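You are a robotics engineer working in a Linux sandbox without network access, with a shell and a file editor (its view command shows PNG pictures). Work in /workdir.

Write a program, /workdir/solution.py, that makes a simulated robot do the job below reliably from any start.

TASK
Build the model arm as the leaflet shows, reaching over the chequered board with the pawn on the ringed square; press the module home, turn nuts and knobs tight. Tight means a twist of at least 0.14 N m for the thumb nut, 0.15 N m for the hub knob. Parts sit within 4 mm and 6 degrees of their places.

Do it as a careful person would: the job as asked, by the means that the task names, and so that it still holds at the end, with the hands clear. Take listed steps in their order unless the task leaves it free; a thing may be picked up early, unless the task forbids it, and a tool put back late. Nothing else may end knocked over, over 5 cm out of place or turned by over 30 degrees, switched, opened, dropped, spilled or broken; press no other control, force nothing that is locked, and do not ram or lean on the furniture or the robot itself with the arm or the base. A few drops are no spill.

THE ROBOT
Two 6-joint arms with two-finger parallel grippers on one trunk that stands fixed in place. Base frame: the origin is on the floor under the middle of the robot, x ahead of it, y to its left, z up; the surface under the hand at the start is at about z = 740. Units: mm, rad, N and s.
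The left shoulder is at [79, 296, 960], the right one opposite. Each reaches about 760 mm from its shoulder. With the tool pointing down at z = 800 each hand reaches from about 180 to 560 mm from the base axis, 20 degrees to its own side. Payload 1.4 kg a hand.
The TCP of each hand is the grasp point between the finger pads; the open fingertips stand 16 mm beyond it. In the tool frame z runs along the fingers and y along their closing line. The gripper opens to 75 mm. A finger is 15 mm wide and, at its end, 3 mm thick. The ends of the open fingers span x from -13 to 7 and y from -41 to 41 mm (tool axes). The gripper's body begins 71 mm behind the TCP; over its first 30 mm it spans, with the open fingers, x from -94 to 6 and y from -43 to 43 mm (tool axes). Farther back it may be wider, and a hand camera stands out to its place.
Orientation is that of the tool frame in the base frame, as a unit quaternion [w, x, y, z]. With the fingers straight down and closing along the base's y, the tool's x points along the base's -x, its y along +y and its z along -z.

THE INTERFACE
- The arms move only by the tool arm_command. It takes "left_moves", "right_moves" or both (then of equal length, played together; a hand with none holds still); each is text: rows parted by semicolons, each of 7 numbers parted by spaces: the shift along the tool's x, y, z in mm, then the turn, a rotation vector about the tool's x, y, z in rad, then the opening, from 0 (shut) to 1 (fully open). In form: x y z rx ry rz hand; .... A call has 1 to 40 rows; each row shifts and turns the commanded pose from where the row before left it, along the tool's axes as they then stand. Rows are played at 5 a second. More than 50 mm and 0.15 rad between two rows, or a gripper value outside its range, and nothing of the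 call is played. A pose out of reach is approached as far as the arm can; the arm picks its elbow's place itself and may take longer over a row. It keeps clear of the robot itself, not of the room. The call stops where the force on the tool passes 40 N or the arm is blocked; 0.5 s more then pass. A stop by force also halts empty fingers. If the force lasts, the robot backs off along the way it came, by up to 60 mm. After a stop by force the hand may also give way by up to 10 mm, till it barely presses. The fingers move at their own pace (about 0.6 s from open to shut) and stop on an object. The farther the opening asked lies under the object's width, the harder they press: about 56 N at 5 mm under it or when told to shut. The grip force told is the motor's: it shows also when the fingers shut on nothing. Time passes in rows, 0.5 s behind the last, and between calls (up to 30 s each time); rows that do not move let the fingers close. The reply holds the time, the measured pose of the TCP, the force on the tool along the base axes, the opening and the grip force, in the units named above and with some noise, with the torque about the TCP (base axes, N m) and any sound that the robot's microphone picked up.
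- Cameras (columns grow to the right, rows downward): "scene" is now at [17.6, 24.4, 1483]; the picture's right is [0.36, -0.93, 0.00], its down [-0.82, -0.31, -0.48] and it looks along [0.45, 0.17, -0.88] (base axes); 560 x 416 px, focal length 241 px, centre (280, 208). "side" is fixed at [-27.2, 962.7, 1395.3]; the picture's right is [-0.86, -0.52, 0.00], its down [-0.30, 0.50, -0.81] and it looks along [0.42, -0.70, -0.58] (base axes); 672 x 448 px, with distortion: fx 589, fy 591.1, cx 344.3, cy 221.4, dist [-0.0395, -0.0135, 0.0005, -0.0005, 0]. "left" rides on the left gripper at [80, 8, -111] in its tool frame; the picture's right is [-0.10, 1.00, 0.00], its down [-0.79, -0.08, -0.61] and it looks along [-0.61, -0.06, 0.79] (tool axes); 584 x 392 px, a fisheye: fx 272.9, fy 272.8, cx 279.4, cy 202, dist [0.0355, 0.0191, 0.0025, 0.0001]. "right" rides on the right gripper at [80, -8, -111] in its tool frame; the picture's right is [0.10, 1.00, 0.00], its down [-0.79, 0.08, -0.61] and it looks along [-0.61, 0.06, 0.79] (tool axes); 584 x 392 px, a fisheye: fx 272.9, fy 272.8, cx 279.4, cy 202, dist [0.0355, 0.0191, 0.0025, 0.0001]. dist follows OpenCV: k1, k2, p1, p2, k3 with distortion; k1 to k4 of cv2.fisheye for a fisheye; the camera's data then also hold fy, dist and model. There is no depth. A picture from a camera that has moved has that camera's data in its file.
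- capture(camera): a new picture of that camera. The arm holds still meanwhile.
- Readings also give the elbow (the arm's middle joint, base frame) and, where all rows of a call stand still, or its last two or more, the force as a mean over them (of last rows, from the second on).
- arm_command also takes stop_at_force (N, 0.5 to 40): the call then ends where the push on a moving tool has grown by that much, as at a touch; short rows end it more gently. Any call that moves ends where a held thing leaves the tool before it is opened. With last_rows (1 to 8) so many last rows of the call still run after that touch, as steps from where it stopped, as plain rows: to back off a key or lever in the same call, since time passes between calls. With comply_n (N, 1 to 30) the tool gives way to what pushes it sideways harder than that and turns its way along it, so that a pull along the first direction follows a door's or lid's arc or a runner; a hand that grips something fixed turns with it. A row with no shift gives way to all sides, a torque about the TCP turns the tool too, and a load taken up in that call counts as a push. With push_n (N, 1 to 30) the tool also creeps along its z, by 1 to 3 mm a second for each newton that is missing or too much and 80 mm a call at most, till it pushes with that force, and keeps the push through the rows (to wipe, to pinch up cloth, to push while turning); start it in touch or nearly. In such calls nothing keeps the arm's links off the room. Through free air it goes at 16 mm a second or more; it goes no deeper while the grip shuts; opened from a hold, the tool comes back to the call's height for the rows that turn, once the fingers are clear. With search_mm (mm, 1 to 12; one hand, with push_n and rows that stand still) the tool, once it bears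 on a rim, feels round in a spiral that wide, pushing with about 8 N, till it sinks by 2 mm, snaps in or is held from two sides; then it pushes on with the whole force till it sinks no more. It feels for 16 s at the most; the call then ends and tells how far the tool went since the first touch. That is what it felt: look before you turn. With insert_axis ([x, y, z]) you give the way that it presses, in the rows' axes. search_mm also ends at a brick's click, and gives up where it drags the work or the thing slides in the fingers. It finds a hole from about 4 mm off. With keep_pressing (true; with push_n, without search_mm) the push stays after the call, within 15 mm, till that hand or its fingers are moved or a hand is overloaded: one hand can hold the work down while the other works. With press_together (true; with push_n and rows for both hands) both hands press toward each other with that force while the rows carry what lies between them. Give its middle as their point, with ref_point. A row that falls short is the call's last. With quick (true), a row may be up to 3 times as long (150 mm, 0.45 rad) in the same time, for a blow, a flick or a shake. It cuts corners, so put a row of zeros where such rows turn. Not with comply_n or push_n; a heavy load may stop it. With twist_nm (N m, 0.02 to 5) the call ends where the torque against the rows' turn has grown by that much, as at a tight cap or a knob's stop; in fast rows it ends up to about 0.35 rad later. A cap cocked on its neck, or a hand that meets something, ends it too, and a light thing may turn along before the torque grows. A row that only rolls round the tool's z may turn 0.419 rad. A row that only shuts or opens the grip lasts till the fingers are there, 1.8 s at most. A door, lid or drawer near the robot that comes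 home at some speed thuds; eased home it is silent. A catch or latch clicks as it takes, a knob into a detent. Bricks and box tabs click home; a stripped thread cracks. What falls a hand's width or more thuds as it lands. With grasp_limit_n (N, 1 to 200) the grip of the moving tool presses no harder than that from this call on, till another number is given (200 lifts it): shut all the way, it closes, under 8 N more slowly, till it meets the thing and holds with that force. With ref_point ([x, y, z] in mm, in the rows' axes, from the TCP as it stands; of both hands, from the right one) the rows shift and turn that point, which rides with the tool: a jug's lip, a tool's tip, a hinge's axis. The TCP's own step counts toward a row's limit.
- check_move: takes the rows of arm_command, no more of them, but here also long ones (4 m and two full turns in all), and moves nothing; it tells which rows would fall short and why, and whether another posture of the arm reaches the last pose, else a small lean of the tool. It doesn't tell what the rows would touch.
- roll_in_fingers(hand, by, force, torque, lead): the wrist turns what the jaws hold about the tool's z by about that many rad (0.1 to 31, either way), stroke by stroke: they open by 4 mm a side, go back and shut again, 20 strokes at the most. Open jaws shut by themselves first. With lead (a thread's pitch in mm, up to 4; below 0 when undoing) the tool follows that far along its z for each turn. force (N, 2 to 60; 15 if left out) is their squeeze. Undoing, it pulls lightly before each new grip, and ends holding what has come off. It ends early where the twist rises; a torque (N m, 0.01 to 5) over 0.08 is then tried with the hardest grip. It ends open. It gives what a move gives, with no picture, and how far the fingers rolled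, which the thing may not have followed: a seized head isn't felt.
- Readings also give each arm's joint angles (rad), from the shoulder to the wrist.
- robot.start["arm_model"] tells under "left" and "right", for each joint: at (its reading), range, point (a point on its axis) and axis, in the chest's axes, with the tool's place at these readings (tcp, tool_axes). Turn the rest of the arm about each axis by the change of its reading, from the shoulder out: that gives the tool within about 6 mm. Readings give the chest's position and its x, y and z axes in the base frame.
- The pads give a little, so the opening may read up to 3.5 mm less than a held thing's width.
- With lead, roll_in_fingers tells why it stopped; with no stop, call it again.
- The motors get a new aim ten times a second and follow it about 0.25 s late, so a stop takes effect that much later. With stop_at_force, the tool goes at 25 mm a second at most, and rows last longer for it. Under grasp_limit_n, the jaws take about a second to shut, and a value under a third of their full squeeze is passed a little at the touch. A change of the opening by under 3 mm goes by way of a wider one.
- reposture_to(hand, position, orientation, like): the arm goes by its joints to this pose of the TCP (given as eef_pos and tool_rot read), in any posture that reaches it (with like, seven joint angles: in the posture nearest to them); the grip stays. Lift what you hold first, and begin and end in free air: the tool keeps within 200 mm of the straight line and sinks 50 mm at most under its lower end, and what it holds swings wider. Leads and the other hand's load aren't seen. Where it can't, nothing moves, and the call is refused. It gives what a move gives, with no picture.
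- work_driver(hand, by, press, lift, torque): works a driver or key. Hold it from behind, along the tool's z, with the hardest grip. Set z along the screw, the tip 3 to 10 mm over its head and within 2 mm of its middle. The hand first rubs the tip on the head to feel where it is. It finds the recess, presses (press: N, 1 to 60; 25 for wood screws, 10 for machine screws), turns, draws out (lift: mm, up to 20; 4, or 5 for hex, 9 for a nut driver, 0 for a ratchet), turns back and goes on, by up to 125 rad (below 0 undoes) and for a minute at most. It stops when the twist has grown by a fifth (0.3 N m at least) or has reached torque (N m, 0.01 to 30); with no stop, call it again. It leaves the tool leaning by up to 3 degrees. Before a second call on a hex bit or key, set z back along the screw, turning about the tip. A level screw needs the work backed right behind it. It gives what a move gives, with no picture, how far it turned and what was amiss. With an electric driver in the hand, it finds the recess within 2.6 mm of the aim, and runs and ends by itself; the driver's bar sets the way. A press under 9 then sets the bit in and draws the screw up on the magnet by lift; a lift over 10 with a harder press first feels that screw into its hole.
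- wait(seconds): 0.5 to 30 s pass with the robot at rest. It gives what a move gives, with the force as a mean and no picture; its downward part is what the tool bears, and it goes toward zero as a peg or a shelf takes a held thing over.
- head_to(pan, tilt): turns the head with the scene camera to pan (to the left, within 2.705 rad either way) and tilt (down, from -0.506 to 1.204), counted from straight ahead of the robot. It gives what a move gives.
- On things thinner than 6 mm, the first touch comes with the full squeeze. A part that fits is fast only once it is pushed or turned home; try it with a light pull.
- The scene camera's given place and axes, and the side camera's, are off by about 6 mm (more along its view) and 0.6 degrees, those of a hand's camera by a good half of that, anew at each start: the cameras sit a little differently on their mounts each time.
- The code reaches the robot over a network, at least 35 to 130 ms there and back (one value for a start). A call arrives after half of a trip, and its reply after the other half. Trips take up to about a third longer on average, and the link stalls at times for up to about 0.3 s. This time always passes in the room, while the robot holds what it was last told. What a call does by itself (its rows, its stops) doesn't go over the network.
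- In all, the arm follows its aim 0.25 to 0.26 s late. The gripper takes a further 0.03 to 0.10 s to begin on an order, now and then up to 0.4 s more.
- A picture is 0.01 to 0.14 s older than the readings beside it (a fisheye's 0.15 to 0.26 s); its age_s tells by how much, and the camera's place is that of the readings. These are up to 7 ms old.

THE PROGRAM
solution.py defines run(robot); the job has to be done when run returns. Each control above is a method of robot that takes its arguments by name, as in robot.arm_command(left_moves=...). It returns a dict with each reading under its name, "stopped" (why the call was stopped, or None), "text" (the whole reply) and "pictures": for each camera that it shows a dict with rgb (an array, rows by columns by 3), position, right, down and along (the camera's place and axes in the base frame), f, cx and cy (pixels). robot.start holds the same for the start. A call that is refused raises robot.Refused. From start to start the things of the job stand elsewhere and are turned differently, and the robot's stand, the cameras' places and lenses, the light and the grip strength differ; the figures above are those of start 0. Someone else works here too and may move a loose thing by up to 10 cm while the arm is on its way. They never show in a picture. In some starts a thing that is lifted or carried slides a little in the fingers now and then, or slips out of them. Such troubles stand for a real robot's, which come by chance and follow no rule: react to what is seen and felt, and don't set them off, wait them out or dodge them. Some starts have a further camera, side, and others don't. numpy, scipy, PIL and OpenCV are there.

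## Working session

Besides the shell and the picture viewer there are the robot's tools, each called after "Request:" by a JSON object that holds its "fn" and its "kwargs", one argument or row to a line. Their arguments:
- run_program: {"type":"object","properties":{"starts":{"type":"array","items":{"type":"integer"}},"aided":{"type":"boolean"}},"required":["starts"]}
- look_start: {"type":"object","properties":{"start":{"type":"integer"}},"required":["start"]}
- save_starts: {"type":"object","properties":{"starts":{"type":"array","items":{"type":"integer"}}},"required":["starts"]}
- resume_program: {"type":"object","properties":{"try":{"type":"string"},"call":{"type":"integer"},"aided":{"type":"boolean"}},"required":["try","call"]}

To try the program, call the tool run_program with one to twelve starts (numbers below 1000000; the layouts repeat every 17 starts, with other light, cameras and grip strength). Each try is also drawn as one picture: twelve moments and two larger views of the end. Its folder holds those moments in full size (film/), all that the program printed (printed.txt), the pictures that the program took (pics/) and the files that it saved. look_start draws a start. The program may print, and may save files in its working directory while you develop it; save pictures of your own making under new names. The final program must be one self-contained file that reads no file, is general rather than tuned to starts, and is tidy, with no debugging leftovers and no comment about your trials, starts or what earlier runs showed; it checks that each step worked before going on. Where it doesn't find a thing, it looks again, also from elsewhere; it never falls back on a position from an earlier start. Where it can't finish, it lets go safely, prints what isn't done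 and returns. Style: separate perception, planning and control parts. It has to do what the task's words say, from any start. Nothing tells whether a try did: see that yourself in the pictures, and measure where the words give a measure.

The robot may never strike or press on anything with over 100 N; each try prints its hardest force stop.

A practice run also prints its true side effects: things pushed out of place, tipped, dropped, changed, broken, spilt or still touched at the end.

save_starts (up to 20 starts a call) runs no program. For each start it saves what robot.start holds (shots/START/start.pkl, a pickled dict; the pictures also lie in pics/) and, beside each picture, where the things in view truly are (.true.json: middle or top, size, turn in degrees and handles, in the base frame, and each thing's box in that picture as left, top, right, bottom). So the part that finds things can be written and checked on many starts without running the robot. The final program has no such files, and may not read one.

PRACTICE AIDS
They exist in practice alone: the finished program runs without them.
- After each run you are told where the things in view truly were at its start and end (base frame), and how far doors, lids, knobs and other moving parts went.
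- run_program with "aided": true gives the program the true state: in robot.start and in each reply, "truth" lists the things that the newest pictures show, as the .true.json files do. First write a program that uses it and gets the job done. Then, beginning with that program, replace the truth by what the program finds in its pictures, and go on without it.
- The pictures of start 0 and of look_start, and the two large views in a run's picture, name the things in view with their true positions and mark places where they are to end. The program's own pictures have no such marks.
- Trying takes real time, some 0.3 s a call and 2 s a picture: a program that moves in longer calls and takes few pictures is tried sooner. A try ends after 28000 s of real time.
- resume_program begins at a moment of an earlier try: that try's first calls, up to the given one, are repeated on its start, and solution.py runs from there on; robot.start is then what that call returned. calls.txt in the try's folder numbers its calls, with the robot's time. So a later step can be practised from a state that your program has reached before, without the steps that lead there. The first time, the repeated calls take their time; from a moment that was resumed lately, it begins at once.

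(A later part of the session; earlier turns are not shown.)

```bash
cd /workdir; cat src/g_planning.py src/f_kinematics.py
```

```text
# =============================================================================
# Planning: grasps, stopovers and paths
# =============================================================================

LEANS = np.array([-33, -24, -12, 0, 8, 16, 24, 32, 39, 45, 50, 56]) * DEG
JAW_GAPS = (10.0, 6.0, 3.5)
HOVER = 12.0
LEAST_MARGIN = 0.04
FURNITURE = (block(600, 0, 1000, 1800, TABLE_Z - 50, TABLE_Z) + block(0, 0, 356, 900, 600, 915)
             + block(0, 0, 100, 110, 900, 1500) + block(60, 300, 130, 130, 900, 1030)
             + block(60, -300, 130, 130, 900, 1030))


@dataclass
class Berth:
    """A pose of a part at rest, and how far it has to rise to come free."""
    pose: np.ndarray
    depth: float = 0.0


@dataclass
class Transfer:
    """One pick and place, with the tool's pose in the part's frame before and after the jaws shut."""
    cost: float
    side: str
    grip: Grip
    approach: np.ndarray
    grasp: np.ndarray
    target: Berth
    pick_opening: float
    release_opening: float


def grasp_of(grip, yaw, lean, roll=0.0):
    """The tool's pose with the end of the fingers over the grip's middle, at the tips' height."""
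    axes = rotation((0, 0, yaw)) @ rotation((roll, 0, 0)) @ leaning_axes(lean)
    anchor = axes @ (np.clip(lean / (8 * DEG), -4, 2.5) - 0.5, 0, FINGERTIP)
    lowest = min(axes[2] @ (x, side * (grip.width / 2 + 9), FINGERTIP)
                 for x in (-7, FINGER_FRONT) for side in (-1, 1))
    return make_pose((grip.x - anchor[0], grip.y - anchor[1], grip.tip - lowest), axes)


@cache
def grasps_of(kind):
    """Grips, each with a row of equivalent grasps: as the part is held, and as it is approached."""
    yaws = {"y": (0, 180), "x": (90, 270), "any": range(0, 360, 10)}
    symmetries = np.array([level_pose(yaw=2 * np.pi * turn / kind.turns) for turn in range(kind.turns)])
    grips, *grasps = zip(*(
        (grip, symmetries @ grasp_of(grip, yaw * DEG, lean),
         symmetries @ grasp_of(grip, yaw * DEG + grip.swing, lean, grip.roll))
        for grip in kind.grips for yaw in yaws[grip.across]
        if yaw - yaws[grip.across][0] < 360 / kind.turns for lean in LEANS))
    return grips, *np.array(grasps)


def widest_opening(kind, grip, grasp):
    """How far the hand can open at a grasp and stay clear of the rest of the part."""
    widest = 0
    for jaw_gap in sorted(JAW_GAPS):
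        if kind.shape.gap(hand_hull(grip.width + 2 * jaw_gap), raised(grasp, 2), 2) < 1.5:
            return widest
        widest = grip.width + 2 * jaw_gap
    return FULL_OPENING


def headroom(kind, grip, berth):
    """How far the hand rises at a berth to be clear of it, with the part or without."""
    return max(berth.depth, kind.shape.height - grip.tip) + HOVER


def reach_cost(reach, tools, rise):
    """How awkward tool poses are for an arm that also has to rise from them."""
    margin = np.minimum(*(reach.margin(tools + np.multiply.outer(height, level_pose(z=1) - np.eye(4)))
                          for height in (-6, rise)))
    lean = np.arccos(np.clip(-tools[..., 2, 2], -1, 1))
    cost = 0.8 * np.maximum(1 - margin / 0.16, 0) + (lean / (38 * DEG)) ** 2
    return np.where(margin > LEAST_MARGIN, cost, np.inf)


class Planner:
    """Plans for one part, among the things that stand round it."""

    def __init__(self, reaches, obstacles):
        self.reaches, self.things = reaches, obstacles
        self.obstacles = obstacles + FURNITURE
        self._openings = {}

    def opening_at(self, tool, width, widest):
        """The cost of the tightness round a grip, and how far the hand can open there."""
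        key = width, widest, *np.rint(tool[:3].ravel() * 50)
        if key not in self._openings:
            best = np.inf, None
            for cost, jaw_gap in zip((0, 0.1, 0.4), JAW_GAPS):
                opening = width + 2 * jaw_gap
                if cost >= best[0] or opening > widest:
                    continue
                gap = self.obstacles.gap(hand_hull(opening), raised(tool, 3), 4)
                if gap > 1.5 and self.obstacles.gap(hand_hull(opening), raised(tool, 35), 2) > 1.5:
                    best = min(best, (cost + 0.3 * (4 - gap), opening))
            self._openings[key] = best
        return self._openings[key]

    def _best_turn(self, tools, costs, width, widest):
        """Cost, index and opening of the best of some equivalent tool poses."""
        best = np.inf, 0, None
        for index in np.argsort(costs):
            if costs[index] >= best[0]:
                break
            cost, opening = self.opening_at(tools[index], width, widest)
            if costs[index] + cost < best[0]:
                best = costs[index] + cost, index, opening
        return best

    def _options(self, kind, source, target):
        """Every hand and grasp with its least cost and, for both ends, its poses and costs."""
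        grips, held, approached = grasps_of(kind)
        for side, reach in self.reaches.items():
            ends = []
            for berth, grasps, weight in ((source, approached, 0.6), (target, held, 1.0)):
                rise = np.array([[headroom(kind, grip, berth)] for grip in grips])
                ends += berth.pose @ grasps, weight * reach_cost(reach, berth.pose @ grasps, rise)
            least = ends[1].min(1) + ends[3].min(1)
            for i in np.flatnonzero(least < np.inf):
                yield least[i] + grips[i].cost, side, grips[i], held[i], *(end[i] for end in ends)

    def transfer(self, kind, source, target, limit=np.inf):
        """The best way, if any costs less than the limit, to take a part from one berth to another."""
        best = None
        options = sorted(self._options(kind, source, target), key=lambda option: option[0])
        for least, side, grip, held, picks, pick_costs, places, place_costs in options:
            if least >= limit:
                break
            span = (grip.width + 18 * abs(np.sin(grip.swing))) / np.cos(grip.swing)
            widest = widest_opening(kind, grip, held[0])
            pick_cost, i, pick_opening = self._best_turn(picks, pick_costs, round(span), widest)
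            swung = picks[i] @ inverse(held[i])
            if pick_cost >= limit or grip.swing and self.things.gap(kind.shape, swung, 3) < 3:
                continue
            place_cost, j, release_opening = self._best_turn(places, place_costs, grip.width, widest)
            if pick_cost + place_cost + grip.cost < limit:
                limit = pick_cost + place_cost + grip.cost
                best = Transfer(limit, side, grip, inverse(source.pose) @ picks[i], held[i],
                                Berth(places[j] @ inverse(held[i]), target.depth),
                                pick_opening, min(release_opening, grip.width + 12))
        return best

    def free_spots(self, kind, table, turns):
        """Berths on the table, well clear of everything, before each arm and between the two."""
        blocked = (footprint(self.things) | (table == 0)).astype(np.float32)
        half = int((kind.shape.radius + 30) / CELL)
        centred = level_pose(*-kind.shape.middle[:2])
        for yaw in np.arange(0, 359 / turns, 30) * DEG:
            turn = level_pose(yaw=yaw) @ centred
            cells = footprint(kind.shape.at(turn), -CELL * half, (2 * half + 1,) * 2)
            room = cv2.dilate(cells, round_kernel(18)).astype(np.float32)
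            spots = MAP_CORNER + CELL * np.argwhere(cv2.filter2D(blocked, -1, room) < 0.5)
            anchors = (300, 0), (400, 0), (380, 280), (380, -280)
            for index in {norm(spots - anchor).argmin() for anchor in anchors if len(spots)}:
                yield Berth(level_pose(*spots[index], TABLE_Z) @ turn)

    def route(self, kind, source, target, table):
        """The transfers to the target: one, or two by way of a stopover on the table."""
        direct = self.transfer(kind, source, target)
        best, limit = ([direct], direct.cost - 1.2) if direct else ([], np.inf)
        if limit < 0.5:
            return best

        def least_cost(spot):
            return sum(min((option[0] for option in self._options(kind, *leg)), default=np.inf)
                       for leg in ((source, spot), (spot, target)))

        spots = [(least_cost(spot), spot) for spot in self.free_spots(kind, table, kind.turns)]
        for least, spot in sorted(spots, key=lambda entry: entry[0]):
            first = least < limit - 0.2 and self.transfer(kind, source, spot, limit)
            second = first and self.transfer(kind, first.target, target, limit - first.cost)
            if second:
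                best, limit = [first, second], first.cost + second.cost
        return best

    def resting_place(self, kind, side, grasp, width, table):
        """The best spot on the table for a part that a hand holds by this grasp, or None."""
        def cost(spot):
            tool = spot.pose @ grasp
            return (reach_cost(self.reaches[side], tool, kind.shape.height + HOVER)
                    + self.opening_at(tool, width, FULL_OPENING)[0])

        spot = min(self.free_spots(kind, table, 1), key=cost, default=None)
        return spot if spot and cost(spot) < np.inf else None

    def vantage(self, side, tool, hull, blinds, camera, marks):
        """A tool pose near this one from which its camera sees the marks past the blinds."""
        away = unit(tool[:3, :3] @ camera[:3, 3] * (-1, -1, 0))
        shifts = [away * ahead + np.cross(UP, away) * aside + UP * rise
                  for ahead in (0, 12) for aside in (0, -22, 22) for rise in (0, 10, 20)]

        def worth(shift):
            pose = shifted(tool, shift)
            if shift.any() and (self.reaches[side].margin(pose) < LEAST_MARGIN
                                or self.obstacles.gap(hull, pose, 8) < 8):
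                return -np.inf
            hidden = blinds.hides(transform(inverse(pose), marks), camera[:3, 3], 2.5)
            return -hidden.sum() / (len(marks) + 1) - norm(shift) / 100

        return shifted(tool, max(shifts, key=worth))

    def stroke(self, grip, seat):
        """The hand, its first pose and the angle of the best clockwise stroke on a nut or knob."""
        step, best = 10 * DEG, (0, None, None, 0)
        for lean, (side, reach) in itertools.product(sorted(LEANS, key=abs), self.reaches.items()):
            ease = np.cos(lean) ** 4
            if best[0] >= ease * LONGEST_STROKE:
                break
            tools = np.array([seat @ grasp_of(grip, -yaw, lean) for yaw in np.arange(36) * step])
            free = [cost < np.inf and self.obstacles.gap(hand_hull(grip.width + 2 * STROKE_GAP), tool, 4) > 3
                    for tool, cost in zip(tools, reach_cost(reach, tools, 22))]
            for first in range(len(tools)):
                angle = min((np.argmin(np.r_[np.roll(free, -first), False]) - 1) * step, LONGEST_STROKE)
                if ease * angle > best[0]:
                    best = ease * angle, side, tools[first], angle
        return best[1:]

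    def path(self, side, start, goal, hull):
        """Joint angles to pass between two tool poses with a hull clear of everything, or None."""
        reach = self.reaches[side]
        ends = [(pose[:3, 3], self.obstacles.gap(hull, pose, PATH_GAP)) for pose in (start, goal)]
        near = norm(goal[:2, 3] - start[:2, 3]) < 50
        lowest = max(start[2, 3], goal[2, 3], TABLE_Z + CRUISE_HEIGHT + hull.height)
        routes = ([lifted(reach, start, lowest + rise, radius), lifted(reach, goal, lowest + rise, radius)]
                  for rise in (10, 40, 70, 100, 140, 190) for radius in (np.inf, 420, 320))
        for vias in itertools.chain([[]] * int(near), routes):
            corners = reach.joints(np.array([start, *vias, goal]))
            if not np.isnan(corners).any() and all(reach.margin(via) > 0 for via in vias):
                if all(self._leg_is_clear(reach, *leg, hull, ends) for leg in itertools.pairwise(corners)):
                    return corners
        return None

    def _leg_is_clear(self, reach, first, last, hull, ends):
        count = int(norm((last - first) * JOINT_LEVERS) / 18) + 2
        for joints in np.linspace(first, last, count)[1:]:
            tool = reach.forward(joints)
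            needed = min(PATH_GAP, *(gap - 2 + 0.12 * norm(tool[:2, 3] - end[:2]) for end, gap in ends))
            if self.obstacles.gap(hull, tool, max(needed, 1)) < needed:
                return False
        return True


LONGEST_STROKE = 200 * DEG
STROKE_GAP = 5.0
PATH_GAP = 16.0
CRUISE_HEIGHT = 45.0
JOINT_LEVERS = np.array([500, 450, 350, 250, 200, 120])


def lifted(reach, tool, height, radius):
    """A tool pose at this height and within this radius, leaning as little more as need be."""
    out = reach.arm.outward(tool[:3, 3])
    excess = max((tool[:3, 3] - reach.arm.base) @ out - radius, 0)
    tool = shifted(tool, UP * (height - tool[2, 3]) - out * excess)
    poses = [turned(tool, np.cross(out, UP) * lean * DEG, tool[:3, 3])
             for lean in (0, 6, -6, 12, -12, 20, 30, 40, 50, 60, 75)]
    return poses[np.argmax(reach.margin(poses) > LEAST_MARGIN)]
# =============================================================================
# Planning: what an arm can reach
# =============================================================================

MOVING_JOINTS = [0, 1, 3, 4, 5, 6]
LINK_MASSES = np.array([1.4, 1.0, 0.45, 0.4, 0.7])
LEAST_ELBOW_BEND = 0.42
TRUE_JOINT_SLACK = np.array([0, 0, 0.12, 0.02, 0, 0.02])  # how much farther the joints truly go
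PAST_THE_MIDDLE = 190


class Kinematics:
    """One arm: a turntable, three pitch joints, a sideways wrist joint and a roll joint."""

    def __init__(self, model, chest):
        self.rest = np.array(model["at"])[MOVING_JOINTS]
        self.limits = np.array(model["range"])[MOVING_JOINTS]
        self.limits[2, 0] = max(self.limits[2, 0], LEAST_ELBOW_BEND)
        self.points = transform(chest, np.array(model["point"])[MOVING_JOINTS])
        self.axes = unit(np.array(model["axis"])[MOVING_JOINTS]) @ chest[:3, :3].T
        self.tool = chest @ make_pose(model["tcp"], orthonormal(np.transpose(model["tool_axes"])))
        self.base = self.points[0]
        wrist = self.points[5] + self.axes[5] * ((self.points[4] - self.points[5]) @ self.axes[5])
        self.wrist = transform(inverse(self.tool), wrist)
        self.shoulder = np.array([norm((self.points[1] - self.base)[:2]), self.points[1, 2]])
        self.lengths = norm(np.diff(np.vstack([self.points[1:4], wrist]), axis=0))
        self.rest_angles = self._angles(self.tool)
        self.signs = np.sign([wrap(self._angles(self.forward(self.rest + step)) - self.rest_angles)[i]
                              for i, step in enumerate(0.02 * np.eye(6))])

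    def chain(self, joints):
        """A point on each joint's axis, the axes, and the tool's pose."""
        motion, points, axes = np.eye(4), [], []
        for point, axis, angle in zip(self.points, self.axes, joints - self.rest):
            points.append(transform(motion, point))
            axes.append(motion[:3, :3] @ axis)
            motion = turned(motion, axes[-1] * angle, points[-1])
        return np.array(points), np.array(axes), motion @ self.tool

    def forward(self, joints):
        return self.chain(joints)[2]

    def jacobian_and_load(self, joints):
        """The tool's step per rad of each joint, gravity's torque (N m) on each, the tool's pose."""
        points, axes, tool = self.chain(joints)
        middles = np.vstack([(points[1:3] + points[2:4]) / 2, points[4:], points[5] + 30 * tool[:3, 2]])
        borne = np.triu(np.tile(LINK_MASSES, (6, 1)), -1)
        moments = 9.81e-3 * (borne @ middles - borne.sum(1)[:, None] * points)
        load = moments[:, 0] * axes[:, 1] - moments[:, 1] * axes[:, 0]
        return np.c_[np.cross(axes, tool[:3, 3] - points), axes].T, load, tool

    def _angles(self, poses):
        """The arm's geometric angles at tool poses; NaN beyond its reach."""
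        wrist = poses[..., :3, :3] @ self.wrist + poses[..., :3, 3]
        offset = (wrist - self.base) * (1, 1, 0)
        out = unit(offset)
        aside = np.cross(UP, out)
        finger, closing = poses[..., :3, 2], poses[..., :3, 1]
        pitch = np.arctan2(finger[..., 2], (finger * out).sum(-1))
        swing = np.arcsin((finger * aside).sum(-1).clip(-1, 1))
        roll = np.arctan2((np.cross(aside, closing) * finger).sum(-1), (aside * closing).sum(-1))
        upper, fore, hand = self.lengths
        ahead = norm(offset) - self.shoulder[0] - hand * np.cos(pitch)
        above = wrist[..., 2] - self.shoulder[1] - hand * np.sin(pitch)
        cosine = (ahead ** 2 + above ** 2 - upper ** 2 - fore ** 2) / (2 * upper * fore)
        bend = np.where(np.abs(cosine) < 1, np.arccos(np.clip(cosine, -1, 1)), np.nan)
        lift = np.arctan2(above, ahead) + np.arctan2(fore * np.sin(bend), upper + fore * np.cos(bend))
        return np.stack([np.arctan2(out[..., 1], out[..., 0]), lift, bend,
                         pitch - lift + bend, swing, roll], -1)

    def joints(self, poses):
        return self.rest + self.signs * (self._angles(np.asarray(poses)) - self.rest_angles)

    def room(self, joints, slack=0.0):
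        """How far the joint nearest to its end is from it."""
        return (np.minimum(joints - self.limits[:, 0], self.limits[:, 1] - joints) + slack).min(-1)

    def outward(self, point):
        return unit((point - self.base) * (1, 1, 0))

    def pose_at(self, bearing, radius, height, lean):
        """A tool pose by its bearing (degrees, toward the arm's own side) and outward lean."""
        turn = level_pose(*self.base[:2], 0, bearing * DEG * np.sign(self.base[1]))
        return turn @ make_pose((radius, 0, height), leaning_axes(lean * DEG))


class Reach:
    """Kinematics in terms of the tool's true poses and the joints' readings."""

    def __init__(self, arm, offsets, mount, extension):
        self.arm, self.offsets, self.mount, self.extension = arm, offsets, mount, extension

    def joints(self, poses):
        return self.arm.joints(inverse(self.mount) @ poses @ inverse(self.extension)) - self.offsets

    def forward(self, joints):
        return self.mount @ self.arm.forward(joints + self.offsets) @ self.extension

    def margin(self, poses):
        """The room left to the joints, both as they read and as they truly are; negative out of reach."""
        arm, poses = self.arm, np.asarray(poses)
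        own_side = poses[..., 1, 3] * np.sign(arm.base[1]) + PAST_THE_MIDDLE
        rooms = arm.room(self.joints(poses)), arm.room(arm.joints(poses), TRUE_JOINT_SLACK), own_side / 400
        return np.nan_to_num(np.min(rooms, 0), nan=-1.0)


def leaning_axes(lean):
    """The axes of a tool that has its camera toward -x and points down and, by the lean, along x."""
    return rotation((0, -lean, 0)) @ np.diag([-1.0, 1.0, -1.0])
```

```bash
cd /workdir; cat src/h_arms.py src/i_hands.py src/e_world.py
```

```text
# =============================================================================
# Control: moving the arms
# =============================================================================

ROW_SHIFT, ROW_TURN, CALL_ROWS = 46.0, 0.145, 40
JOINT_STIFFNESS = np.array([80, 80, 80, 10, 10, 10.0])  # N m per rad
LARGEST_TRIM = np.r_[12, 12, 14, np.full(3, 3 * DEG)]


class Setback(Exception):
    """Something has not gone as planned; the step can be taken up again."""


class OutOfReach(Setback):
    """An arm has stopped short of a pose."""


def eased(count):
    """Shares of a way for rows that start and end gently."""
    weights = np.r_[0.5, np.ones(max(count - 1, 0)), 0.5, 0.2]
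    return np.cumsum(weights) / weights.sum()


def rows_between(start, end, shift=ROW_SHIFT, turn=ROW_TURN):
    step = step_between(start, end)
    return int(max(norm(step[:3]) / shift, norm(step[3:]) / turn)) + 1


def straight(start, end, shares):
    return [stepped(start, step_between(start, end) * share) for share in shares]


class Arms:
    """Sends rows to the robot and keeps the belief abreast of its readings.

    An arm's trim is the step by which its command has lately led its reading in free air.
    """

    def __init__(self, robot):
        start = robot.start
        chest = make_pose(start["chest position"], orthonormal(np.transpose(start["chest axes"])))
        self.robot, self.reply = robot, start
        self.kinematics = {side: Kinematics(start["arm_model"][side], chest) for side in SIDES}
        self.belief = Belief(self.kinematics)
        self.commands = {side: self.reading(side) for side in SIDES}
        self.trims = {side: np.zeros(6) for side in SIDES}
        self.openings = {side: min(self.width(side), FULL_OPENING) for side in SIDES}
        self.heard_snap = False
        self._take(start)

    def joints(self, side):
        return np.array(self.reply[f"{side}_joint angles"])[MOVING_JOINTS]

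    def reading(self, side):
        return make_pose(self.reply[f"{side}_eef_pos"],
                         self.kinematics[side].forward(self.joints(side))[:3, :3])

    def width(self, side):
        return self.reply[f"{side}_gripper_width"]

    def lift_force(self, side):
        """The upward force on the tool, as the shoulder bears it: the elbow's friction drops out."""
        arm, force = self.kinematics[side], self.reply[f"{side}_force"]
        points = arm.chain(self.joints(side))[0]
        lever = points[4] - points[1]
        return force[2] - arm.outward(points[4]) @ force * lever[2] / norm(lever[:2])

    def _take(self, reply):
        self.reply = reply
        self.heard_snap |= any(sound in reply["text"].partition("heard:")[2] for sound in ("snap", "click"))
        for side in SIDES:
            force = self.lift_force(side)
            self.belief.arm_moved(side, self.reading(side), self.joints(side),
                                  UP * (force - np.clip(force, -2, 1.5)))

    def play(self, paths, **options):
        """Commands each given hand through its poses, which are meant as readings."""
        sides, last, poses = list(paths), [self.commands[side] for side in paths], []
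        turn = ROW_TURN * (3 if options.get("quick") else 1)
        for goals in zip(*paths.values()):
            count = max(rows_between(a, b, ROW_SHIFT, turn) for a, b in zip(last, goals))
            poses += zip(*(straight(a, b, np.arange(1, count + 1) / count) for a, b in zip(last, goals)))
            last = goals
        for first in range(0, len(poses), CALL_ROWS):
            self._call(dict(zip(sides, zip(*poses[first:first + CALL_ROWS]))), options)

    def _call(self, paths, options):
        moves = {}
        for side, poses in paths.items():
            steps = [inverse(a) @ b for a, b in zip((self.commands[side], *poses), poses)]
            rows = [np.r_[step[:3, 3], rotation_vector(step), self.openings[side] / FULL_OPENING]
                    for step in steps]
            moves[f"{side}_moves"] = "; ".join(" ".join(f"{value:.5f}" for value in row) for row in rows)
        try:
            reply = self.robot.arm_command(**moves, **options)
        except self.robot.Refused as refusal:
            raise Setback(refusal) from refusal
        self.commands.update({side: make_pose(poses[-1][:3, 3], orthonormal(poses[-1][:3, :3]))
                              for side, poses in paths.items()})
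        self._take(reply)
        if reply["stopped"] or "approached as far as" in reply["text"]:
            self.commands.update({side: self.reading(side) for side in paths})
            self.trims.update({side: np.zeros(6) for side in paths})
            raise Setback(reply["stopped"]) if reply["stopped"] else OutOfReach("a pose was out of reach")

    def sweep(self, goals):
        """Takes hands to readings by turning their joints evenly."""
        ways = {side: (self.kinematics[side], self.joints(side), self.kinematics[side].joints(goal))
                for side, goal in goals.items()}
        shares = eased(max(self._rows_for(*way) for way in ways.values()))
        self.play({side: [arm.forward(first + (last - first) * share) for share in (*shares, 1, 1)]
                   for side, (arm, first, last) in ways.items()})

    @staticmethod
    def _rows_for(arm, first, last):
        poses = [arm.forward(joints) for joints in np.linspace(first, last, 5)]
        return max(rows_between(a, b, ROW_SHIFT / 4.6, ROW_TURN / 4.1) for a, b in itertools.pairwise(poses))

    def follow(self, side, corners, goal):
        """Passes through rows of joint angles, and ends with the tool truly at the goal."""
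        arm, poses = self.kinematics[side], []
        for first, last in itertools.pairwise(corners):
            poses += [arm.forward(first + (last - first) * share)
                      for share in eased(self._rows_for(arm, first, last))]
        end = stepped(self.belief.reading_for(side, goal), self.trims[side] / 2)
        rest = step_between(poses[-1], end)
        self.play({side: [stepped(pose, rest * (i + 1) / len(poses)) for i, pose in enumerate(poses)]
                   + [end]})
        self.retrim(side, 0.8)

    def retrim(self, side, gain):
        """Updates the trim; what lasts of it is an error in the tally of the commands."""
        lead = step_between(self.reading(side), self.commands[side])
        self.trims[side] += gain * (lead.clip(-LARGEST_TRIM, LARGEST_TRIM) - self.trims[side])
        lasting = 0.12 * self.trims[side]
        self.commands[side] = stepped(self.commands[side], -lasting)
        self.trims[side] -= lasting

    def command_for(self, side, tool):
        """The command that takes the tool to a true pose."""
        return stepped(self.belief.reading_for(side, tool), self.trims[side])

    def glide(self, side, command, pace, rest=0):
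        """Goes straight to a command at `pace` mm a row, then rests for some rows."""
        count = rows_between(self.commands[side], command, pace, 0.1)
        shares = eased(count) if count > 2 else (0.5, 1)
        self.play({side: straight(self.commands[side], command, shares) + [command] * rest})

    def move(self, side, tool, pace=15.0, rest=0, free=True):
        """Takes the tool straight to a true pose; `free` tells that nothing will be in its way."""
        self.glide(side, self.command_for(side, tool), pace, rest)
        if free:
            self.retrim(side, 0.7)

    def set_opening(self, side, opening, **options):
        self.openings[side] = opening
        self.play({side: [self.commands[side]]}, **options)

    def relax(self, side):
        """Brings the command back to where the tool is, so that it barely presses."""
        self.glide(side, stepped(self.reading(side), self.trims[side] / 2), 12)

    def sag(self, side, point):
        """The step of the command that makes a tool at rest press down by 1 N more at a point."""
        jacobian = self.kinematics[side].jacobian_and_load(self.joints(side))[0]
        wrench = np.r_[-UP, np.cross(point - self.belief.tool(side)[:3, 3], -UP)] / 1000
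        return jacobian @ (jacobian.T @ wrench / JOINT_STIFFNESS)
# =============================================================================
# Control: looking and moving about
# =============================================================================

# Poses of a hand as bearing (degrees, outward), radius, height and lean (degrees).
PARKED = (35, 290, 935, -8)
INNER_LOOKOUTS = ((-38, 420, 930, 8), (-35, 520, 930, 22), (-45, 290, 930, -8), (-5, 290, 930, -8))
OUTER_LOOKOUTS = ((-5, 420, 930, 8), (-10, 520, 930, 22), (25, 520, 930, 22), (30, 420, 930, 8), PARKED)
HEAD_POSES = ((0.1, 0.95), (-0.15, 1.05), (0.35, 0.85))
NUDGE = on_table(3, 1.5)
SHAKE = spread([1.5, 1.5, 1], [2, 2, 3])


class BoardLost(Setback):
    """The baseboard is not where it was."""


class Scout:
    """Moves the hands through free air, one at a time, and finds things with their cameras."""

    def __init__(self, robot):
        self.robot = robot
        self.arms = Arms(robot)
        self.belief = self.arms.belief
        self.world = World(self.belief)
        self.side = None
        self.held = None

    def planner(self, *without):
        return Planner({side: self.belief.reach(side) for side in SIDES}, self.world.all_but(*without))

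    def load(self):
        """The held part's shape in the tool frame."""
        return self.world.shapes[self.held].at(self.belief.poses[self.held]) if self.held else Shape()

    def travel(self, side, goal, opening=None):
        """Takes a hand, with what it holds, to a pose; the other hand makes way first."""
        if self.side not in (None, side):
            self.park()
        self.side = side
        hull = hand_hull(round(max(self.arms.width(side), opening or 0))) + self.load()
        if opening is not None:
            self.arms.openings[side] = opening
        for _ in range(3):
            corners = self.planner(self.held).path(side, self.belief.tool(side), goal, hull)
            if corners is None:
                break
            with contextlib.suppress(OutOfReach):
                return self.arms.follow(side, corners, goal)
        raise Setback("there is no free way")

    def park(self):
        if self.side:
            self.travel(self.side, self.lookout(self.side, PARKED))
            self.side = None

    def rise(self, height, **options):
        """Lifts the working hand straight up, leaning it if that is beyond its reach."""
        tool = self.belief.tool(self.side)
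        goal = raised(tool, height)
        if self.belief.reach(self.side).margin(goal) < 0:
            goal = lifted(self.belief.reach(self.side), tool, goal[2, 3], np.inf)
        self.arms.trims[self.side][2] += 3
        with contextlib.suppress(OutOfReach):
            self.arms.move(self.side, goal, **options)

    def capture(self, camera):
        return self.robot.capture(camera=camera)["pictures"][camera]

    def look(self, upsets):
        """Takes a picture with the working hand, and fits the baseboard and other things to it.

        `upsets` gives for each thing the covariance of a step that it may have made.
        """
        view, fits = View(self.capture(self.side)), {}
        for thing, upset in {BOARD: NUDGE, **upsets}.items():
            self.world.aim(view, self.side, self.arms.width(self.side))
            fits[thing] = self.world.observe(view, self.side, thing, upset)
            if fits[BOARD].samples > 300 and fits[BOARD].support < 0.42:
                raise BoardLost("the baseboard is not where it was")
        return fits

    def snapshot(self, side, upset=None):
        """A picture with all that it takes to aim it later; the baseboard in it is put to use now."""
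        shot = View(self.capture(side)), side, self.arms.width(side), self.belief.postures[side]
        self.world.observe(self.world.aim(*shot), side, BOARD, upset)
        return shot

    def lookout(self, side, place):
        return self.arms.kinematics[side].pose_at(*place)

    def scan(self, finder):
        """The pose that a finder first makes out as the head looks round, or None."""
        for pan, tilt in HEAD_POSES:
            self.robot.head_to(pan=pan, tilt=tilt)
            pose = finder(View(self.capture("scene")))
            if pose is not None:
                return pose
        return None

    def survey(self):
        """Finds the baseboard and the parts, and learns the arms' errors on the way."""
        arms, world = self.arms, self.world
        unsure = [side for side in SIDES
                  if not world.mount_camera(side, self.robot.start["pictures"][side], arms.width(side))]
        arms.sweep({side: self.lookout(side, PARKED) for side in SIDES})
        for side in unsure:
            world.mount_camera(side, self.capture(side), arms.width(side))
        board = self.scan(find_baseboard)
        if board is None:
            raise Setback("the baseboard is nowhere to be seen")
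        leaflet = self.scan(lambda view: find_leaflet(view, board))
        world.add(BOARD, BASEBOARD.shape, board, on_table(8, 1.0))
        rounds = [((side,), place) for side in SIDES for place in INNER_LOOKOUTS]
        shots = []
        for sides, place in rounds + [(SIDES, place) for place in OUTER_LOOKOUTS]:
            arms.sweep({side: self.lookout(side, place) for side in sides})
            shots += [self.snapshot(side) for side in sides]
        views = [world.aim(*shot) for shot in shots]
        if leaflet is not None:
            world.scenery = LEAFLET_SHAPE.at(self.belief.pose(BOARD) @ inverse(board) @ leaflet)
        table_map = TableMap(views, world.all_but())
        world.table = table_map.table
        missing = world.find(views, STEPS)
        world.scenery += table_map.clutter(world.all_but())
        log('missing', [step.name for step in missing])  #DEV

    def overlook(self, side, point, aside=0.0, back=40.0):
        """Takes a hand high above and somewhat short of a point, if it can get there."""
        reach, obstacles = self.belief.reach(side), self.planner(self.held).obstacles
        hull = hand_hull(FULL_OPENING) + self.load()
        offset = point - reach.arm.base
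        radius = np.clip(norm(offset[:2]) - back, 270, 540)
        bearing = (np.arctan2(offset[1], offset[0]) + aside / radius) / DEG * np.sign(reach.arm.base[1])
        tool = reach.arm.pose_at(bearing, radius, 0, np.interp(radius, (290, 420, 540), (-8, 8, 24)))
        for height in (890, 930, 970, 1010):
            pose = lifted(reach, tool, height, np.inf)
            if reach.margin(pose) > LEAST_MARGIN and obstacles.gap(hull, pose, 25) >= 25:
                self.travel(side, pose, None if self.held else FULL_OPENING)
                return True
        return False

    def refind_board(self):
        """Finds the baseboard anew, with all that is mounted on it."""
        self.park()
        belief, board = self.belief, self.scan(find_baseboard)
        self.world.move(BOARD, belief.pose(BOARD) if board is None else board, on_table(10, 1.5))
        for side in SIDES:
            if side == belief.carriers.get(self.held, side) and self.overlook(side, belief.pose(BOARD)[:3, 3]):
                self.snapshot(side, NUDGE)

    def seek(self, step, point):
        """Looks for a lost part, first round a point and then all over the table."""
        near = [(side, point, *offsets) for side in sorted(SIDES, key=lambda side: norm(
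            point - self.arms.kinematics[side].base))[:1] for offsets in ((70, 20), (0, 120), (-70, 20))]
        everywhere = [(side, self.lookout(side, place)[:3, 3], 0, 0)
                      for side in SIDES for place in INNER_LOOKOUTS + OUTER_LOOKOUTS]
        shots = []
        for lookouts in (near, everywhere):
            shots += [self.snapshot(side, NUDGE) for side, *place in lookouts if self.overlook(side, *place)]
            if shots and not self.world.find([self.world.aim(*shot) for shot in shots], [step]):
                log('found', step.name, self.belief.pose(step.name)[:3, 3])  #DEV
                return
        raise Setback("the part is nowhere to be seen")
# =============================================================================
# Perception: keeping track of the things
# =============================================================================

STAND = "stand"
CAMERAS = {side: f"{side} camera" for side in SIDES}
GOOD_SUPPORT = 0.5


def on_table(shift, turn_deg):
    """Covariance of a step that keeps a thing flat on what it stands on."""
    return spread([shift, shift, 0.05], [0.03, 0.03, turn_deg])


def model_doubt(shape, pose, eye):
    """How far a fit may be off because the shape's sizes are not exact."""
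    ray = transform(pose, shape.middle) - eye
    doubt = spread(0.15, 0.03 + 10 / shape.radius ** 1.15)
    doubt[:3, :3] += np.outer(ray, ray) * (0.12 / shape.radius) ** 2
    return doubt


class World:
    """The things on the table, with the belief about where they are."""

    def __init__(self, belief):
        self.belief = belief
        self.shapes, self.last_seen = {}, {}
        self.mounted = [BOARD]
        self.scenery = Shape()
        self.table = np.zeros(MAP_SIZE, np.uint8)

    def add(self, thing, shape, pose, doubt, moves_with=None):
        self.shapes[thing] = shape
        self.belief.put(thing, pose, doubt, moves_with)

    def lose(self, *things):
        for thing in things:
            self.last_seen[thing] = transform(self.belief.pose(thing), self.shapes.pop(thing).middle)

    def all_but(self, *things):
        return joined([self.scenery] + [shape.at(self.belief.pose(thing))
                                        for thing, shape in self.shapes.items() if thing not in things])

    def find(self, views, steps):
        """Enters the parts of these steps that the views show; returns the other steps."""
        steps = list(steps)
        for thorough in (False, True):
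            if steps:
                wanted = [LOADED_STAND if step.kind is MODEL_GRIPPER and STAND not in self.shapes
                          else step.kind for step in steps]
                found = find_parts(TableMap(views, self.all_but()), self.table, wanted, thorough)
                for kind, pose in sorted(found, key=lambda entry: -entry[1][1, 3]):
                    self._enter(steps.pop(wanted.index(kind)), kind, pose)
                    wanted.remove(kind)
        return steps

    def _enter(self, step, kind, pose):
        doubt = on_table(4, 3 + 100 / kind.shape.radius * (kind.turns != ROUND))
        if kind is LOADED_STAND:
            self.add(STAND, STAND_SHAPE, pose, doubt)
            self.add(step.name, step.kind.shape, raised(pose, STAND_FLOOR), spread(0.5, [1, 1, 3]), STAND)
        else:
            self.add(step.name, kind.shape, pose, doubt)

    def riders(self, thing):
        """A thing with all that is mounted on it."""
        return [thing] + [rider for other in self.mounted if other != BOARD and STEP_OF[other].base == thing
                          for rider in self.riders(other)]

    def move(self, thing, pose, doubt):
        """A thing has gone to about this pose, with all that is mounted on it."""
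        riders, motion = self.riders(thing), pose @ inverse(self.belief.pose(thing))
        self.belief.poses.update({rider: motion @ self.belief.pose(rider) for rider in riders})
        self.belief.loosen(riders, doubt)

    def jostle(self, thing):
        """A mounted part, and each of those that bear it, may have moved within its play."""
        bearer = thing
        while bearer != BOARD:
            step = STEP_OF[bearer]
            self.belief.loosen(self.riders(bearer), spread([0.3, 0.3, 0.1], [0.25, 0.25, 0.7]))
            self.belief.measure(bearer, step.base, self.belief.pose(step.base) @ step.seat,
                                spread([1.8, 1.8, 1.2], [2.5, 2.5, 9]))
            bearer = step.base
        self.belief.loosen(self.riders(BOARD), on_table(0.15, 0.05))

    def mount_camera(self, side, picture, opening):
        """Works out how a hand's camera sits, from where it shows the fingers."""
        view, tool = View(picture), self.belief.postures[side].pose
        fit = locate(view, finger_outline(opening), tool, spread([2.5, 2.5, 4], 0.35, view.pose), count=4)
        seen = fit.support > GOOD_SUPPORT
        mount = inverse(fit.pose if seen else tool) @ view.pose
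        tool = self.belief.tool(side)
        self.belief.put(CAMERAS[side], tool @ mount, spread(0.01, 0.01), side, side)
        self.belief.loosen([CAMERAS[side]], spread(0.5 if seen else 3, 0.3), tool[:3, 3])
        log('mount', side, fit.support)  #DEV
        return seen

    def aim(self, view, side, opening, posture=None):
        """Gives a hand's view the pose that it is now believed to have been taken from."""
        tool = self.belief.tool(side, posture)
        view.pose = tool @ self.belief.poses[CAMERAS[side]]
        view.hand = hand_shape(opening).at(tool)
        return view

    def observe(self, view, side, thing, upset=None):
        """Corrects the belief about a thing, if the view shows it; returns the fit.

        `upset` is the covariance of a step that the thing may or may not have made.
        """
        belief, camera, shape = self.belief, CAMERAS[side], self.shapes[thing]
        pose, others = belief.pose(thing), self.all_but(thing)
        doubt = belief.doubt(thing, camera) + model_doubt(shape, pose, view.eye)
        fit = locate(view, shape, pose, doubt, others, 3)
        enough = 16 if thing != BOARD else 800 if np.trace(doubt[:3, :3]) > 30 else 150
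        far = locate(view, shape, pose, doubt + upset, others, 4) if upset is not None else fit
        log('  see', thing, '%.2f/%.2f n%d s%.0f' % (fit.support, far.support, fit.samples, fit.surprise), sv(step_between(pose, fit.pose)), sv(step_between(pose, far.pose)) if far.support > fit.support + 0.03 else '')  #DEV
        gain = 0.04 + (far.samples + 1) ** -0.5 if thing in self.mounted else 0.06
        if far.samples >= enough and far.support > max(fit.support + gain, GOOD_SUPPORT) or (
                upset is not None and fit.surprise > 25 and far.support > GOOD_SUPPORT):
            belief.loosen(self.riders(thing), upset)
            fit, doubt = far, doubt + upset
            log('  UPSET', thing)  #DEV
        fit.good = fit.samples >= enough and fit.support > GOOD_SUPPORT + 0.05 * (thing == BOARD)
        note_fit(view, thing, fit)  #DEV
        if fit.good:
            belief.learn(thing, camera, doubt, fit.pose, fit.covariance)
        return fit

    def seat(self, step):
        """The pose that a step's part is to have."""
        seat = self.belief.pose(step.base) @ step.seat
        if step.pins:
            first, second = (transform(self.belief.pose(thing), UP * self.shapes[thing].height)
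                             for thing in step.pins)
            seat = level_pose(*(first + second)[:2] / 2, seat[2, 3], np.arctan2(*(second - first)[1::-1]))
        return seat

    def misfit(self, step):
        """How far a part is from its seat: sideways, upward and in tilt."""
        offset = inverse(self.seat(step)) @ self.belief.pose(step.name)
        return np.array([norm(offset[:2, 3]), offset[2, 3], tilt_of(offset)])

    def skew(self, thing):
        """How far a part is turned from the way that the leaflet shows it."""
        return wrap(yaw_of(self.belief.pose(thing)) - yaw_of(self.belief.pose(BOARD) @ leaflet_pose(thing)))
```

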